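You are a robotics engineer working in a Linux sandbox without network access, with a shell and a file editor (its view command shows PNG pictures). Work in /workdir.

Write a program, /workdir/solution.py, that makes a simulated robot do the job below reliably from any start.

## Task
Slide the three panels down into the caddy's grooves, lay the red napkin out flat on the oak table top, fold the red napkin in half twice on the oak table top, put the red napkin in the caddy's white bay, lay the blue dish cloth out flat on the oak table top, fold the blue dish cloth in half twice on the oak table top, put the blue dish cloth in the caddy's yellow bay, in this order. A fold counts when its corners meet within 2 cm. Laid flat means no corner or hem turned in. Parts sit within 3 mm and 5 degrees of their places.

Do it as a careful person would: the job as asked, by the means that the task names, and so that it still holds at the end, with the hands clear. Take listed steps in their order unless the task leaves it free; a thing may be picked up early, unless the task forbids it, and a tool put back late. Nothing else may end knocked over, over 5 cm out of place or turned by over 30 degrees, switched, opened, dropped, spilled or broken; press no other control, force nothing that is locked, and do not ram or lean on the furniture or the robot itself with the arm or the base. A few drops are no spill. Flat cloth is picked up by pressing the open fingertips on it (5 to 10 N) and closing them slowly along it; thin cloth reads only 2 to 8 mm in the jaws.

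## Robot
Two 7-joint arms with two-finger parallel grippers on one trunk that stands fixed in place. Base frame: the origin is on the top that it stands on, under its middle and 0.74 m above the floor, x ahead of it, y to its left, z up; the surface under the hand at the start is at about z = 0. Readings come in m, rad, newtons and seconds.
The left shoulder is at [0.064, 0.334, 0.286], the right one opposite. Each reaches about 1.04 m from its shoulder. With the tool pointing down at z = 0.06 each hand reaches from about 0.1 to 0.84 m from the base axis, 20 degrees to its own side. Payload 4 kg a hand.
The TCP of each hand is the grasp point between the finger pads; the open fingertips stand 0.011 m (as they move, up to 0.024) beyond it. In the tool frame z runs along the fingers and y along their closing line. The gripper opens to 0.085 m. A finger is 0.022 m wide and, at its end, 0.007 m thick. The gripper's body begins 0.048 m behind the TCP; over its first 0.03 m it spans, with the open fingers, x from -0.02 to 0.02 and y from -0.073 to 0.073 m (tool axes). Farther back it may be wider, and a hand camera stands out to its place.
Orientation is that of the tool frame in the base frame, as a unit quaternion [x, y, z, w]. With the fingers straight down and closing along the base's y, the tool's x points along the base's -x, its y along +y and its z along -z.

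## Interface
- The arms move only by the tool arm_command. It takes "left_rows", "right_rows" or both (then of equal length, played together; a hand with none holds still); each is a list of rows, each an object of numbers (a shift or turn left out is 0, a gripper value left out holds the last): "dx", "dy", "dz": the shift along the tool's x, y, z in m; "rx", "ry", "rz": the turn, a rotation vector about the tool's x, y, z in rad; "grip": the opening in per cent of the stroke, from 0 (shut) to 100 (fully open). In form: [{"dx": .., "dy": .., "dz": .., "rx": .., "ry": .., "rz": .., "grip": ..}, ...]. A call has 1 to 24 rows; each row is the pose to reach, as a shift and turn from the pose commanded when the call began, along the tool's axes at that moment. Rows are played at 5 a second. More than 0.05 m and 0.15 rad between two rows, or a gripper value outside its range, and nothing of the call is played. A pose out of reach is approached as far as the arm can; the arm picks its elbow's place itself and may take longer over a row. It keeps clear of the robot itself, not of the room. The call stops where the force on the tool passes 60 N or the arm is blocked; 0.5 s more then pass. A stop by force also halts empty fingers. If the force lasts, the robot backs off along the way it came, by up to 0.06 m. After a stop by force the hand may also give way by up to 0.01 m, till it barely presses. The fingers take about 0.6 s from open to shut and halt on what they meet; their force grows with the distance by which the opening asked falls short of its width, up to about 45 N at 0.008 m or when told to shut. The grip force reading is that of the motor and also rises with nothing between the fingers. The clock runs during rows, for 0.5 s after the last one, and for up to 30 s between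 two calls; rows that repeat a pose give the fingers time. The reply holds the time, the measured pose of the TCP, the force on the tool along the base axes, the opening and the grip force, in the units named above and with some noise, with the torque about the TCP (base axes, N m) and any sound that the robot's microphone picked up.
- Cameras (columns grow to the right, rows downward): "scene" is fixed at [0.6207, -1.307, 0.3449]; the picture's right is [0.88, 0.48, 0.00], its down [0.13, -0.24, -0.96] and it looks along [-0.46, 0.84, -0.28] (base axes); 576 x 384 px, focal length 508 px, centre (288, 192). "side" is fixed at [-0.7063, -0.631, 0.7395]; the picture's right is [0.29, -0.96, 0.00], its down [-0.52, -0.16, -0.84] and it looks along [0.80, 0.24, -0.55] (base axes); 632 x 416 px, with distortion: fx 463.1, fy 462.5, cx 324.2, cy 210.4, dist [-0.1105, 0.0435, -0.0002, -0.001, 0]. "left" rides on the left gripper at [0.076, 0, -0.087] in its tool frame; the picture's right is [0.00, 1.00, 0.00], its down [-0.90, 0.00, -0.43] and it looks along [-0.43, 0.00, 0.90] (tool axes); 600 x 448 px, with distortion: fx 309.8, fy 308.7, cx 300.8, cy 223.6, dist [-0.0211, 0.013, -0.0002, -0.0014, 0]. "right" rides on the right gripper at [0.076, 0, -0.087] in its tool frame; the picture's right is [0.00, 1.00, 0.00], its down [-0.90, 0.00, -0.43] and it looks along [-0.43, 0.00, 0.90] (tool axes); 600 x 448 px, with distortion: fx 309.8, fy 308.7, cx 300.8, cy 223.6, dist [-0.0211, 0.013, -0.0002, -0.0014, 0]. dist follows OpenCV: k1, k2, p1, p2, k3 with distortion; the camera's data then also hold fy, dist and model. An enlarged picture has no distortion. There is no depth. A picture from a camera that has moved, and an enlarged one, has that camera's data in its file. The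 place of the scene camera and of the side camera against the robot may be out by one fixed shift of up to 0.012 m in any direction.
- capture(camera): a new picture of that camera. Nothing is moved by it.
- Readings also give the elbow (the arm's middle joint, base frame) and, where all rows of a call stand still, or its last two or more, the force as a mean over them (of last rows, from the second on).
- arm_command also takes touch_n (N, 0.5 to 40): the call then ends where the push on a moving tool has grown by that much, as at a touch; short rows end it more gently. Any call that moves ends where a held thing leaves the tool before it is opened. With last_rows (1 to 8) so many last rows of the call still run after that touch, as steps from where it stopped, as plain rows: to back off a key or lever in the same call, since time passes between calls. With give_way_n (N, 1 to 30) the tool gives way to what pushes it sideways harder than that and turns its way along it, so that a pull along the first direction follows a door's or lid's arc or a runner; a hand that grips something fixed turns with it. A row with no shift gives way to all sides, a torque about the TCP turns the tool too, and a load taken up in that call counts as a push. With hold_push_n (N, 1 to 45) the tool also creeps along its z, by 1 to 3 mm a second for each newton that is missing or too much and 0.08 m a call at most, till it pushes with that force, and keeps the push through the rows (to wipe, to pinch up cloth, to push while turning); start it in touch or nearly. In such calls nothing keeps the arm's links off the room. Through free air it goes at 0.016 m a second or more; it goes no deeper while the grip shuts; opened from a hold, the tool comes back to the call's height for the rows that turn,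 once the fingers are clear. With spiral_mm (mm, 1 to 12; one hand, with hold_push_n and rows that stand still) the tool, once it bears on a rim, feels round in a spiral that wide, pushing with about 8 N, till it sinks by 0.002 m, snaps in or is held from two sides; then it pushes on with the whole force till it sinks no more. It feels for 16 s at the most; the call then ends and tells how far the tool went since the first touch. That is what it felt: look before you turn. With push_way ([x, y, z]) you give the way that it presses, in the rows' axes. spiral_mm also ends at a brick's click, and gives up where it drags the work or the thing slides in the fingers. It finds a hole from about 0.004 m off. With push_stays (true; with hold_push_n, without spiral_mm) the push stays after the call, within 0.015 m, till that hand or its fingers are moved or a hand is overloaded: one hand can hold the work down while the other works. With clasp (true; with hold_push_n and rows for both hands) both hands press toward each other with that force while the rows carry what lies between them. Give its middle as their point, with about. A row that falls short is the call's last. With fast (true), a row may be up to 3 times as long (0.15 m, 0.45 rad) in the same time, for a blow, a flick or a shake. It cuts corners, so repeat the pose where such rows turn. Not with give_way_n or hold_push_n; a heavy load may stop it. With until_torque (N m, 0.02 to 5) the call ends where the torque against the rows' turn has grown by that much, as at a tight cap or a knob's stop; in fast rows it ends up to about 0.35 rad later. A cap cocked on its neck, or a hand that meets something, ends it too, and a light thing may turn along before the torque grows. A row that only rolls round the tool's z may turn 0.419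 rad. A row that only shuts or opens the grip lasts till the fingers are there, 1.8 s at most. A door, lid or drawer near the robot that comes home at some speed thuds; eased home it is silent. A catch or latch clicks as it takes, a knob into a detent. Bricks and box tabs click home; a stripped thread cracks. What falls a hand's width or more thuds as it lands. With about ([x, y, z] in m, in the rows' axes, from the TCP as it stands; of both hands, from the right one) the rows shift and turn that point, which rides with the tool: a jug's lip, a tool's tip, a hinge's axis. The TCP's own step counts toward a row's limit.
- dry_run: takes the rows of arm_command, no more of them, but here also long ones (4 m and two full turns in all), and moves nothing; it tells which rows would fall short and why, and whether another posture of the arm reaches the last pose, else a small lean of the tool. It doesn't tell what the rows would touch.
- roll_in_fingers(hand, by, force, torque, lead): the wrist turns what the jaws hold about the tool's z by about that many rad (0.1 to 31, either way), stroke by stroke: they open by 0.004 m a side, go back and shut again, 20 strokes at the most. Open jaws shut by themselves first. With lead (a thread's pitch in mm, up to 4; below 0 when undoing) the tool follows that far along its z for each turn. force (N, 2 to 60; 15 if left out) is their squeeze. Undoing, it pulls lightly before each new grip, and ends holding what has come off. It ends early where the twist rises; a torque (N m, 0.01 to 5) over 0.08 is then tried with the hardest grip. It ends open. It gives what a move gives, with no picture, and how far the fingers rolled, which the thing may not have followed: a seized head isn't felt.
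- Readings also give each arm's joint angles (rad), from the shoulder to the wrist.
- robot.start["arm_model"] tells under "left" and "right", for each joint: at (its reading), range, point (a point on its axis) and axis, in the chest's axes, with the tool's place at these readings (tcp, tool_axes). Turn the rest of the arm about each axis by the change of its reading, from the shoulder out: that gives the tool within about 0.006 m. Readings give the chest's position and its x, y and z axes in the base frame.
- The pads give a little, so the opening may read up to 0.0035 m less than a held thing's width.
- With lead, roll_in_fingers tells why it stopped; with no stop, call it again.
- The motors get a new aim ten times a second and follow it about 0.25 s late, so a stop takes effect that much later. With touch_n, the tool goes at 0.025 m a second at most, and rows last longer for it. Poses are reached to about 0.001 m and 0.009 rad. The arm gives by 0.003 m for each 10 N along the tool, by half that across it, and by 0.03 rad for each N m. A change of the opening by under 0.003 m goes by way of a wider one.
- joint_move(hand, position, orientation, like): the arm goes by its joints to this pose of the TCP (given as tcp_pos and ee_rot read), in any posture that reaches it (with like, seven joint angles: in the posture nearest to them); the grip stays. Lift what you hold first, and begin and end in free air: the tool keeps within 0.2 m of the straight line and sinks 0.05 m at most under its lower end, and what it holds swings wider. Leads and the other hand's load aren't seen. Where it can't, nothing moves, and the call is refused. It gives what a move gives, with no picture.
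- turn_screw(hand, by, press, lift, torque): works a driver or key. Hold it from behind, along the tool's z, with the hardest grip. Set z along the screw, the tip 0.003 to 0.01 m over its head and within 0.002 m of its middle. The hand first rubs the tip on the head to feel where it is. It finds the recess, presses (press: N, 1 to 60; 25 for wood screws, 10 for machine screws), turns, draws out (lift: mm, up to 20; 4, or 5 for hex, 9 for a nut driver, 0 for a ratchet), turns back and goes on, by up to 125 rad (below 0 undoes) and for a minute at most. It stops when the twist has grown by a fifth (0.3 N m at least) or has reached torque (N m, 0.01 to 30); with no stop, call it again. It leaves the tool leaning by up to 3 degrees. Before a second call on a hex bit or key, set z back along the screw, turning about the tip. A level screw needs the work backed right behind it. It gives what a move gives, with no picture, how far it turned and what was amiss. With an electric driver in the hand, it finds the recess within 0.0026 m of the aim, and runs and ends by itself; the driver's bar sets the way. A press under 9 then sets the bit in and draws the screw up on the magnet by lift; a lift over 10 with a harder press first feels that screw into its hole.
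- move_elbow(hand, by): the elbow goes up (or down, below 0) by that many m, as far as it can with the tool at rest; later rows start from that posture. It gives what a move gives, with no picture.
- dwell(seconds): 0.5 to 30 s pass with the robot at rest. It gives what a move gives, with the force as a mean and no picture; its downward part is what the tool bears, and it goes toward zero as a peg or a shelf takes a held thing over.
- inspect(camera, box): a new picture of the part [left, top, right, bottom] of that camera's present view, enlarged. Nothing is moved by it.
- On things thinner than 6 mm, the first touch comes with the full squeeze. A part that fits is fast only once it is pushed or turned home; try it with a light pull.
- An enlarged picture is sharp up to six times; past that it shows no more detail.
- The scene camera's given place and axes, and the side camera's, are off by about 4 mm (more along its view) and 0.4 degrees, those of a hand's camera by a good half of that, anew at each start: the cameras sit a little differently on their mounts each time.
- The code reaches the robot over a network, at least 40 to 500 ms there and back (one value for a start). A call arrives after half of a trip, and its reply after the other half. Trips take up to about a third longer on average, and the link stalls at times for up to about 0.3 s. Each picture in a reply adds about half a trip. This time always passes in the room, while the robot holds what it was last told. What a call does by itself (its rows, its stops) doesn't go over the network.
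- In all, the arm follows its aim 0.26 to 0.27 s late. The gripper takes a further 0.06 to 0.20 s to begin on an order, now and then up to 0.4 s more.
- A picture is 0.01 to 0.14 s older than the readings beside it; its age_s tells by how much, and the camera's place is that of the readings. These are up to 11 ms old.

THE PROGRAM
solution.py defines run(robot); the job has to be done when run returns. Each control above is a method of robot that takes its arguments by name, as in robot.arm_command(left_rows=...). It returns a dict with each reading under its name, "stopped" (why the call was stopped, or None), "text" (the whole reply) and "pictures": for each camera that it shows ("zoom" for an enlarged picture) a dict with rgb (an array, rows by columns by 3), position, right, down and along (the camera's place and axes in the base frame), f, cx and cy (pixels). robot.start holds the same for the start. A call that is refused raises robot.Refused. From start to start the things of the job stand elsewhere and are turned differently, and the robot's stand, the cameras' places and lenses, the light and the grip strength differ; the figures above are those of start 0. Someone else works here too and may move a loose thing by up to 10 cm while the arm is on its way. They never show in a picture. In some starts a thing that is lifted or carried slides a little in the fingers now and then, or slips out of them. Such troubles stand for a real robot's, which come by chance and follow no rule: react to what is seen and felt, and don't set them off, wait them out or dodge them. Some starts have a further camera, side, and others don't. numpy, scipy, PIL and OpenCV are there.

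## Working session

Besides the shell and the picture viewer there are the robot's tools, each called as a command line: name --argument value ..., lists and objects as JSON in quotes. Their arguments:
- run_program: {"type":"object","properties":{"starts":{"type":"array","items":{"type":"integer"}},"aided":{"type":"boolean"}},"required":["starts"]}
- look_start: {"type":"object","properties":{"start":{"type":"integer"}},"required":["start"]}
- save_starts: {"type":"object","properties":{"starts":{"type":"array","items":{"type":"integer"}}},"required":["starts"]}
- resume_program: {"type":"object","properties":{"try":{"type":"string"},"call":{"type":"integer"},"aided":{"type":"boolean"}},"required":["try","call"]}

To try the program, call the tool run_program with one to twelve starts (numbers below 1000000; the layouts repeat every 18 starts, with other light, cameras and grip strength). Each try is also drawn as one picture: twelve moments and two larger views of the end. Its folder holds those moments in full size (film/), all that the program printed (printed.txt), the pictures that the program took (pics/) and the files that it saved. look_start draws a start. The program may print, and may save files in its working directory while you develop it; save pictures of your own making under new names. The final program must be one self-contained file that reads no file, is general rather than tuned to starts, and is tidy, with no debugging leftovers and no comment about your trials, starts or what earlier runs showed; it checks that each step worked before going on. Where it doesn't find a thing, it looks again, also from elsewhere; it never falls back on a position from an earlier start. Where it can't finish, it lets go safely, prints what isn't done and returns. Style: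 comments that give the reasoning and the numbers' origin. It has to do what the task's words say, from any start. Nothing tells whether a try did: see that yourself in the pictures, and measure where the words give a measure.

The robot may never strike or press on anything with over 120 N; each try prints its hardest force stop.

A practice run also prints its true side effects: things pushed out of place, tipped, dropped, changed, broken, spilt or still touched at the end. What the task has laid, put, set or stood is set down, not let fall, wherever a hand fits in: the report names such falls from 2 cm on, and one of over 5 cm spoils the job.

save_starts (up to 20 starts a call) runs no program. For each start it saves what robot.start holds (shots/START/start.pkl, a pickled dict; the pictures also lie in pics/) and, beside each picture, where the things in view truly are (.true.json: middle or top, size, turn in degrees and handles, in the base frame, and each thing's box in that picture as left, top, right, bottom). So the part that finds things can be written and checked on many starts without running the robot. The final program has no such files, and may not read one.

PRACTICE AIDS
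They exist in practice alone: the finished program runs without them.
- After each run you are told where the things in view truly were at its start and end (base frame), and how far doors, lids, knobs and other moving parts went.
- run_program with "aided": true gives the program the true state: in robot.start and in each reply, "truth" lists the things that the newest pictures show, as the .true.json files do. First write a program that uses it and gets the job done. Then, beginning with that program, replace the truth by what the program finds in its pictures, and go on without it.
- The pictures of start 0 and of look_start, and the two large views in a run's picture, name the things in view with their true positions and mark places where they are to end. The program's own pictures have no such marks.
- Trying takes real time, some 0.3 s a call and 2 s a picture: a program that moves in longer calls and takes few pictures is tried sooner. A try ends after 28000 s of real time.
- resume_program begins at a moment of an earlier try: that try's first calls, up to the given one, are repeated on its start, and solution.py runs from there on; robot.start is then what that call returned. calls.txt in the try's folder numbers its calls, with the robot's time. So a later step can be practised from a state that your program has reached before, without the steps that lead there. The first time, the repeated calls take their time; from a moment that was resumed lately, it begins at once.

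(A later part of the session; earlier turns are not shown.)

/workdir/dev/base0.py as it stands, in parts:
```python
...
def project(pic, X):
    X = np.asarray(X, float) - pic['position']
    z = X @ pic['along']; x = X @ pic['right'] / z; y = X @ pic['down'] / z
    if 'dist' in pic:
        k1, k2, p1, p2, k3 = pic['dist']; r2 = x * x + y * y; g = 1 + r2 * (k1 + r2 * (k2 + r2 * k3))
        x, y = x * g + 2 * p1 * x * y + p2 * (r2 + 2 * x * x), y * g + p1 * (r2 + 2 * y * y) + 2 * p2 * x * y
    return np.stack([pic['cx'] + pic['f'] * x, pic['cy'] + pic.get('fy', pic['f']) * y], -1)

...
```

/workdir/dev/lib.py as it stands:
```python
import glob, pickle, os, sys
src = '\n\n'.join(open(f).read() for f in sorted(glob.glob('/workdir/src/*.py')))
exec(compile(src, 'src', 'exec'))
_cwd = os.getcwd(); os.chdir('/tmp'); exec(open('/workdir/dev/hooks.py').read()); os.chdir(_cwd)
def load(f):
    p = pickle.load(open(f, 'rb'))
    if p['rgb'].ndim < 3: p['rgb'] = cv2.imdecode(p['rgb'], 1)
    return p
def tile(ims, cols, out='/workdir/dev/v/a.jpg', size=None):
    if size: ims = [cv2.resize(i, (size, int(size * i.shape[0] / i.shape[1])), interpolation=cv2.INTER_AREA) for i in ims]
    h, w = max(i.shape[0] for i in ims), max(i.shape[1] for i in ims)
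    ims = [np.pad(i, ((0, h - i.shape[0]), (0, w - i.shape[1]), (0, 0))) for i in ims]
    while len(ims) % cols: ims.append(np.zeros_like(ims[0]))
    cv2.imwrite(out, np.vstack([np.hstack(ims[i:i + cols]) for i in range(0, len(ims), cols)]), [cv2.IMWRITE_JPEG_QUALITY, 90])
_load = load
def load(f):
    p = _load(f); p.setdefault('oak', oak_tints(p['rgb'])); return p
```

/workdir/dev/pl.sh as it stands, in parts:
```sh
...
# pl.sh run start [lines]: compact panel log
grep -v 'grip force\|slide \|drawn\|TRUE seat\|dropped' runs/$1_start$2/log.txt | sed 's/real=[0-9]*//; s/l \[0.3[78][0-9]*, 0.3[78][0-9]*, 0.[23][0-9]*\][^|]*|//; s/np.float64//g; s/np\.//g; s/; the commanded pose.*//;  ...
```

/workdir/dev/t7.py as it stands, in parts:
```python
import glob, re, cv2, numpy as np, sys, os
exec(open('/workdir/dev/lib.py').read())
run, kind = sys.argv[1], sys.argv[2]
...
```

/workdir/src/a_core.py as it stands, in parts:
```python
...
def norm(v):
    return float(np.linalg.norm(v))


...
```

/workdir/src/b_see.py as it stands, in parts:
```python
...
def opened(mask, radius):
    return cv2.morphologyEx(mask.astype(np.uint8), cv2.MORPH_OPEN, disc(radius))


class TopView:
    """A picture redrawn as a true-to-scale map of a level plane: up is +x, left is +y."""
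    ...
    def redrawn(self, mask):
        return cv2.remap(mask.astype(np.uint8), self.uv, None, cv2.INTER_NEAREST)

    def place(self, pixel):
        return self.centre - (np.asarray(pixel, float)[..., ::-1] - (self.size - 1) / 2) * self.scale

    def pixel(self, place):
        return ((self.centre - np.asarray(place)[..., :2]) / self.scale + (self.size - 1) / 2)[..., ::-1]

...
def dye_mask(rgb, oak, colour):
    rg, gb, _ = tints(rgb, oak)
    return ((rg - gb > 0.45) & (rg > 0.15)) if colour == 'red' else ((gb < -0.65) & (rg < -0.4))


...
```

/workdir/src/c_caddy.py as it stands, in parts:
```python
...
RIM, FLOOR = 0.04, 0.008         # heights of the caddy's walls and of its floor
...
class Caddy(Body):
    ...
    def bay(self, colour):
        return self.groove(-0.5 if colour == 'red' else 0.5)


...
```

View /workdir/dev/v/a.jpg

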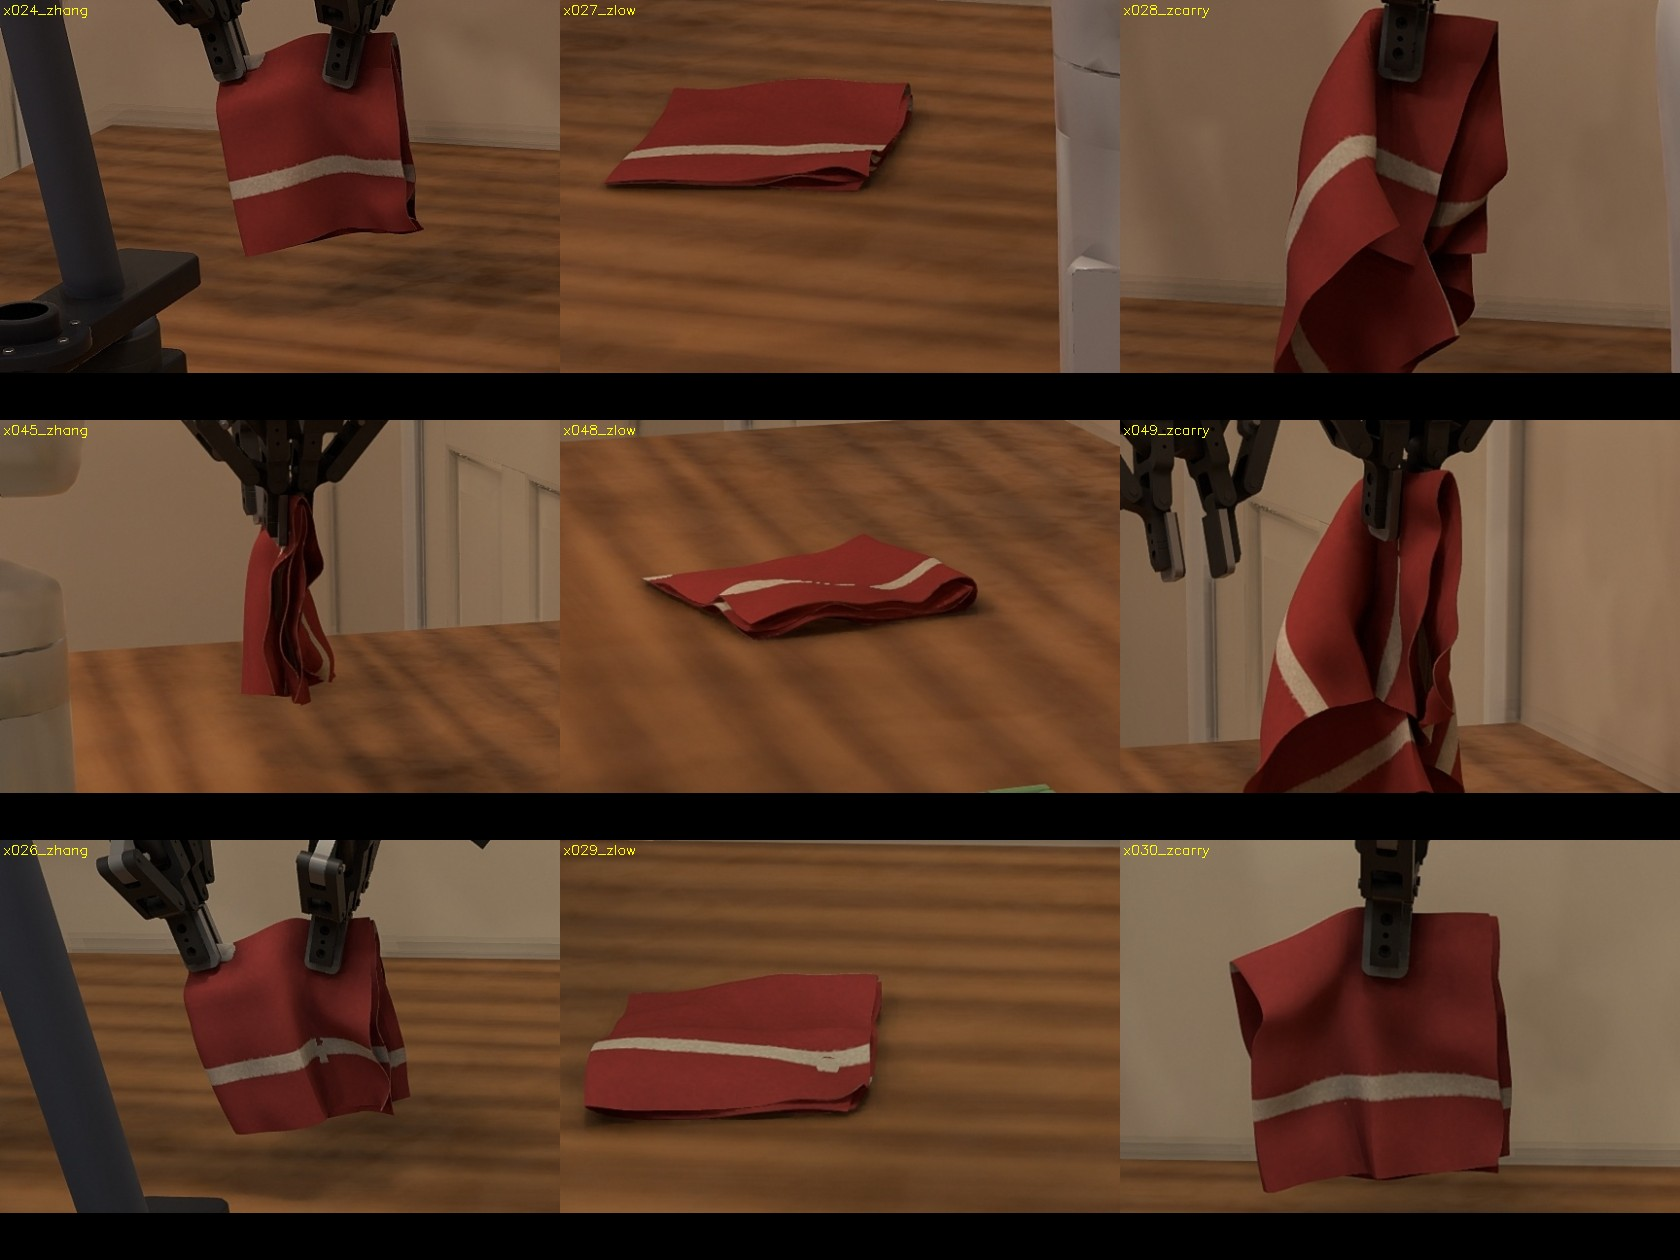

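```bash
cd /workdir && for s in 85 86 92; do echo "== $s"; sed -n '/NORMAL/,$p' runs/024_start$s/log.txt | grep -v '  real=\|lifted\|taut' | sed 's/^#[0-9]* t=//; s/RESULT //; s/; the commanded pose.*//; s/pinched real=[0-9]* l .*\] w\(0.0[0-9]*\) F.*| r .*\] w\(0.0[0-9]*\) F.*/P(\1,\2)/; s/folds /f/' | awk '/ P\(/{p=p" "$2; next}{print $0 p; p=""}' | sed 's/P(0.0/(./g; s/,0.0/,./g' | cut -c1-130; done
```

```text
== 85
436 NORMAL
442 015_redflip14 f-1 A724 s 272 278 274 265 m 23 20 3 16 b 20 19 8 13 g2
480 016_redflip f-1 A706 s 268 274 272 267 m 20 33 9 17 b 16 23 10 12 g2 (.027,.032)
520 017_redplough f-1 A743 s 275 274 271 271 m -1 10 9 15 b 6 17 18 12 g2
559 018_reddraw f-1 A749 s 275 274 274 271 m 0 13 5 10 b 7 20 14 12 g2
576 019_redplough f-1 A374 
609 020_redspread f-1 A529  (.086,.037) (.086,.037)
640 021_reddrag f-1 A297  (.850,.041)
684 022_redspread f-1 A393  (.044,.030) (.024,.030)
723 023_redspread f-1 A713 s 271 268 265 269 m -0 10 9 18 b 9 12 7 39 g2 (.020,.015)
760 024_redflip f-1 A730 s 271 268 270 276 m 13 1 24 10 b 18 10 58 12 g2 (.028,.025)
789 025_redplough f-1 A733 s 270 266 271 277 m 8 1 8 11 b 12 9 15 13 g2
807 026_reddraw f-1 A734 s 270 266 271 277 m 8 1 11 10 b 11 10 34 11 g2
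825 027_redplough f-1 A732 s 271 266 269 278 m 8 1 9 10 b 10 9 26 11 g2
842 028_reddraw f-1 A732 s 271 266 269 277 m 8 2 11 10 b 11 9 34 13 g2
889 029_redflip f-1 A702 s 266 263 262 275 m 4 29 0 13 b 8 19 12 34 g2 (.045,.024) (.025,.024)
916 030_redplough f-1 A738 s 271 272 272 270 m 1 8 6 13 b 8 16 10 35 g2
941 031_reddraw f-1 A747 s 273 274 274 272 m 1 9 6 12 b 8 15 10 34 g2
968 032_redplough f-1 A736 s 274 267 275 269 m 1 3 7 13 b 9 17 10 33 g2
984 033_reddraw f-1 A748 s 271 272 276 274 m 2 3 6 12 b 10 12 10 33 g2
1024 034_redflip f-1 A733 s 270 272 270 271 m 10 5 11 1 b 10 11 32 10 g2 (.024,.026)
1044 035_redplough f0 A741 s 271 276 271 270 m 9 6 7 1 b 10 12 14 10 g2
1087 037_redfold1 f1 A385 s 285 140 276 136 m 11 5 3 -1 b 8 10 7 8 g2 (.048,.041)
1087 GIVEUP time
1090 END real=2512
== 86
450 NORMAL
456 017_redflip4 f-1 A720 s 277 277 265 269 m 26 4 36 0 b 23 11 71 9 g2
491 018_redflip f-1 A704 s 272 265 267 276 m 6 42 3 18 b 9 20 12 17 g5 (.017,.020)
521 019_redplough f-1 A745 s 275 271 272 273 m 4 22 1 3 b 10 53 11 11 g10
536 020_reddraw f-1 A748 s 276 275 271 271 m 3 22 2 3 b 10 53 9 11 g2
552 021_redplough f-1 A748 s 274 272 272 272 m 4 6 2 4 b 10 12 9 13 g5
589 UNTWIST right [-1.559, -0.489, -1.703, 0.925, -0.466, 1.892, -0.421] (.019,.026)
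596 UNTWISTED [0.939, 0.262, -0.021, 0.949, 0.169, 1.81, -0.913]
597 022_redflip f-1 A739 s 275 270 267 276 m 10 9 4 4 b 11 18 13 13 g2
612 023_redplough f0 A741 s 275 271 267 276 m 10 6 4 4 b 11 10 12 12 g2
662 025_redfold1 f1 A382 s 278 138 275 137 m 6 6 1 0 b 13 12 7 9 g2 (.019,.021)
706 UNTWIST right [0.161, -0.433, 0.536, 1.845, 0.408, 1.595, -1.208] (.015,.599) (.015,.024)
710 UNTWISTED [-0.878, -0.291, -0.028, 1.819, 0.122, 1.468, -0.728]
718 029_redfold2 f-1 A200 s 162 132 139 134 m 4 5 8 0 b 10 11 16 9 g5
745 031_reddrag f-1 A398  (.849,.023)
784 032_redspread f-1 A458 s 187 278 157 269 m 16 6 19 7 b 24 10 10 12 g9 (.033,.019)
812 033_reddrag f-1 A352  (.021,.850)
848 034_redspread f-1 A715 s 261 267 278 270 m -0 5 22 10 b 7 11 24 11 g5 (.026,.020)
890 035_redflip f-1 A656 s 267 259 225 279 m 11 2 -10 20 b 10 10 26 13 g5 (.016,.028)
929 036_redspread f-1 A730 s 271 272 273 270 m 17 11 9 6 b 10 12 6 10 g5 (.023,.017)
969 037_redflip f-1 A735 s 274 273 272 273 m 18 8 24 10 b 16 11 52 11 g3 (.031,.028)
1000 038_redplough f-1 A742 s 273 271 272 274 m 12 8 2 10 b 17 11 9 11 g3
1015 039_reddraw f0 A747 s 275 271 272 276 m 9 8 2 9 b 14 11 8 10 g3
1060 041_redfold1 f1 A382 s 274 137 278 138 m 9 4 3 2 b 18 9 8 10 g3 (.023,.021)
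1060 GIVEUP time
1064 END real=2558
== 92
442 NORMAL
449 016_redflip14 f-1 A725 s 271 275 268 272 m 21 13 21 5 b 4 21 32 16 g2
488 017_redflip f-1 A674 s 245 270 258 276 m 3 23 5 23 b 13 11 10 13 g3 (.037,.036)
558 018_redhems f-1 A720 s 270 274 267 273 m 4 25 2 20 b 9 53 8 8 g2
586 019_redplough f-1 A732 s 276 273 266 274 m 3 18 1 16 b 9 11 10 10 g3
610 020_reddraw f-1 A739 s 275 274 269 273 m 3 22 1 8 b 10 29 9 11 g3
627 021_redplough f-1 A245 
662 022_redspread f-1 A470  (.035,.044) (.036,.019)
690 023_reddrag f-1 A260  (.020,.847)
729 024_redspread f-1 A466  (.044,.042) (.028,.023)
744 TROUBLE a pinch missed (.000,.018)
764 025_redspread f-1 A466 
800 026_redspread f-1 A487  (.118,.033) (.112,.033)
828 027_reddrag f-1 A279 s 80 244 140 256 m 7 -8 3 31 b 53 16 8 44 g21 (.019,.854)
870 028_redspread f-1 A422 s 179 268 145 265 m 3 11 6 24 b 9 16 10 21 g11 (.046,.042) (.020,.022)
904 029_redspread f-1 A732 s 274 270 273 269 m 0 13 3 15 b 11 9 8 11 g4 (.120,.016) (.125,.016)
949 030_redflip f-1 A737 s 275 271 270 273 m 5 21 4 4 b 10 10 12 8 g4 (.043,.035) (.016,.021)
966 031_redplough f0 A741 s 275 269 271 274 m 5 8 4 4 b 10 11 12 8 g4
1006 033_redfold1 f1 A385 s 275 139 278 138 m 2 7 1 2 b 10 11 6 11 g2 (.021,.020)
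1052 037_redfold2 f2 A187 s 140 131 136 138 m 3 2 -0 7 b 8 9 7 12 g4 (.032,.605) (.028,.028)
1052 GIVEUP time
1056 END real=2626
```

```bash
cd /workdir && cat > dev/t33.py <<'E'
exec(open('/workdir/dev/lib.py').read())
fs=sorted(glob.glob('/workdir/runs/02[34]_start*/x*zbay.jpg')); ims=[]
for f in fs:
    im=cv2.imread(f); col='red' if glob.glob(os.path.dirname(f)+'/x%03d_redbay.jpg'%(int(os.path.basename(f)[1:4])-1)) else 'blue'
    rgb=im[:,:,::-1].astype(np.float32)+4
    m=(np.log(rgb[...,0]/rgb[...,1])>0.75) if col=='red' else (rgb[...,2]>rgb[...,0]*1.15)
    m=opened(m,3)>0
    if m.sum()<1000: continue
    ys,xs=np.nonzero(m); c=(int((xs.min()+xs.max())/2),int((ys.min()+ys.max())/2)); r=215
    im=np.pad(im,((r,r),(r,r),(0,0)))[c[1]:c[1]+2*r,c[0]:c[0]+2*r]
    g=np.median(cv2.imread(f).max(2)[m]); im=np.clip(255*(im/g*0.6)**1.3,0,255).astype(np.uint8)
    cv2.putText(im,f[16:17]+f[23:25]+':'+os.path.basename(f)[1:4],(3,24),0,0.9,(0,255,255),2); ims.append(im)
print(len(ims)); tile(ims,6,size=330)
E
python3 dev/t33.py
```

```text
39
```

View /workdir/dev/v/a.jpg

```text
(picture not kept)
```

```bash
cd /workdir && cat > dev/t34.py <<'E'
exec(open('/workdir/dev/lib.py').read())
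ims=[]; seen=set()
fs=sorted(glob.glob('/workdir/runs/02[34]_start*/p*bay.pkl'))
if len(sys.argv)>1: fs=sorted(glob.glob('/workdir/runs/%s_start*/p*bay.pkl'%sys.argv[1]))
for f in fs:
    p=load(f); col='red' if 'red' in os.path.basename(f) else 'blue'
    c=(p['position']-p['along']*(p['position'][2]-0.013)/p['along'][2])[:2]
    view=TopView(p,p['position'][:2],0.16,FLOOR+0.005)
    dye=opened(view.redrawn(dye_mask(p['rgb'],p['oak'],col)),2)
    pts=view.place(np.argwhere(dye)[:,::-1])
    key=(f[:30],col,tuple(np.round(pts.mean(0)*300)))
    if key in seen: continue
    seen.add(key)
    hull=cv2.fillConvexPoly(np.zeros_like(dye),cv2.convexHull(np.argwhere(dye)[:,::-1].astype(np.int32)),1)
    depth=cv2.distanceTransform(hull,cv2.DIST_L2,5); inner=cv2.distanceTransform(dye,cv2.DIST_L2,5)
    shade=np.log(cv2.GaussianBlur(view.rgb.max(2).astype(np.float32),(0,0),1.0)+8)
    slope=np.hypot(cv2.Sobel(shade,cv2.CV_32F,1,0),cv2.Sobel(shade,cv2.CV_32F,0,1))/8
    d=np.array([1,1]) if '023_' in f else np.array([-1,1])
    box=cv2.boxPoints(cv2.minAreaRect((pts*1000).astype(np.float32)))/1000; corner=box[np.argmax(box@d)]
    rows,cols=np.mgrid[:view.size,:view.size]; near=np.linalg.norm(view.place(np.stack([cols,rows],-1))-corner,axis=2)<0.055
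    m=near&(depth>9)&(inner>4)
    v=np.sort(slope[m])[::-1]; score=v[min(25,len(v)-1)] if len(v) else 0
    miss=np.linalg.norm(pts-corner,axis=1).min()
    im=np.clip(view.rgb*1.5,0,255).astype(np.uint8)[:,:,::-1].copy(); im[m&(slope>0.02)]=(0,255,0)
    u=view.pixel(pts.mean(0)).astype(int); im=np.pad(im,((100,100),(100,100),(0,0)))[u[1]:u[1]+200,u[0]:u[0]+200]; im=cv2.resize(im,(330,330))
    cv2.putText(im,'%s:%s %.0f m%.0f'%(f[23:26].strip('/'),os.path.basename(f)[1:4],score*1e3,miss*1e3),(3,20),0,0.7,(0,255,255),2); ims.append(im)
tile(ims,6)
E
python3 dev/t34.py
```

```text
(no output)
```

View /workdir/dev/v/a.jpg

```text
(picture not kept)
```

```bash
cd /workdir; ls; ls runs | tail -30; wc -l src/*.py
```

```text
dev
pics
runs
shots
solution.py
src
start0
022_start66
022_start67
022_start68
022_start69
022_start70
022_start71
023_start72
023_start73
023_start74
023_start75
023_start76
023_start77
023_start78
023_start79
023_start80
023_start81
023_start82
023_start83
024_start84
024_start85
024_start86
024_start87
024_start88
024_start89
024_start90
024_start91
024_start92
024_start93
024_start94
024_start95
  383 src/a_core.py
  192 src/b_see.py
  224 src/c_caddy.py
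  359 src/d_panels.py
  529 src/e_cloth.py
   26 src/f_main.py
 1713 total
```

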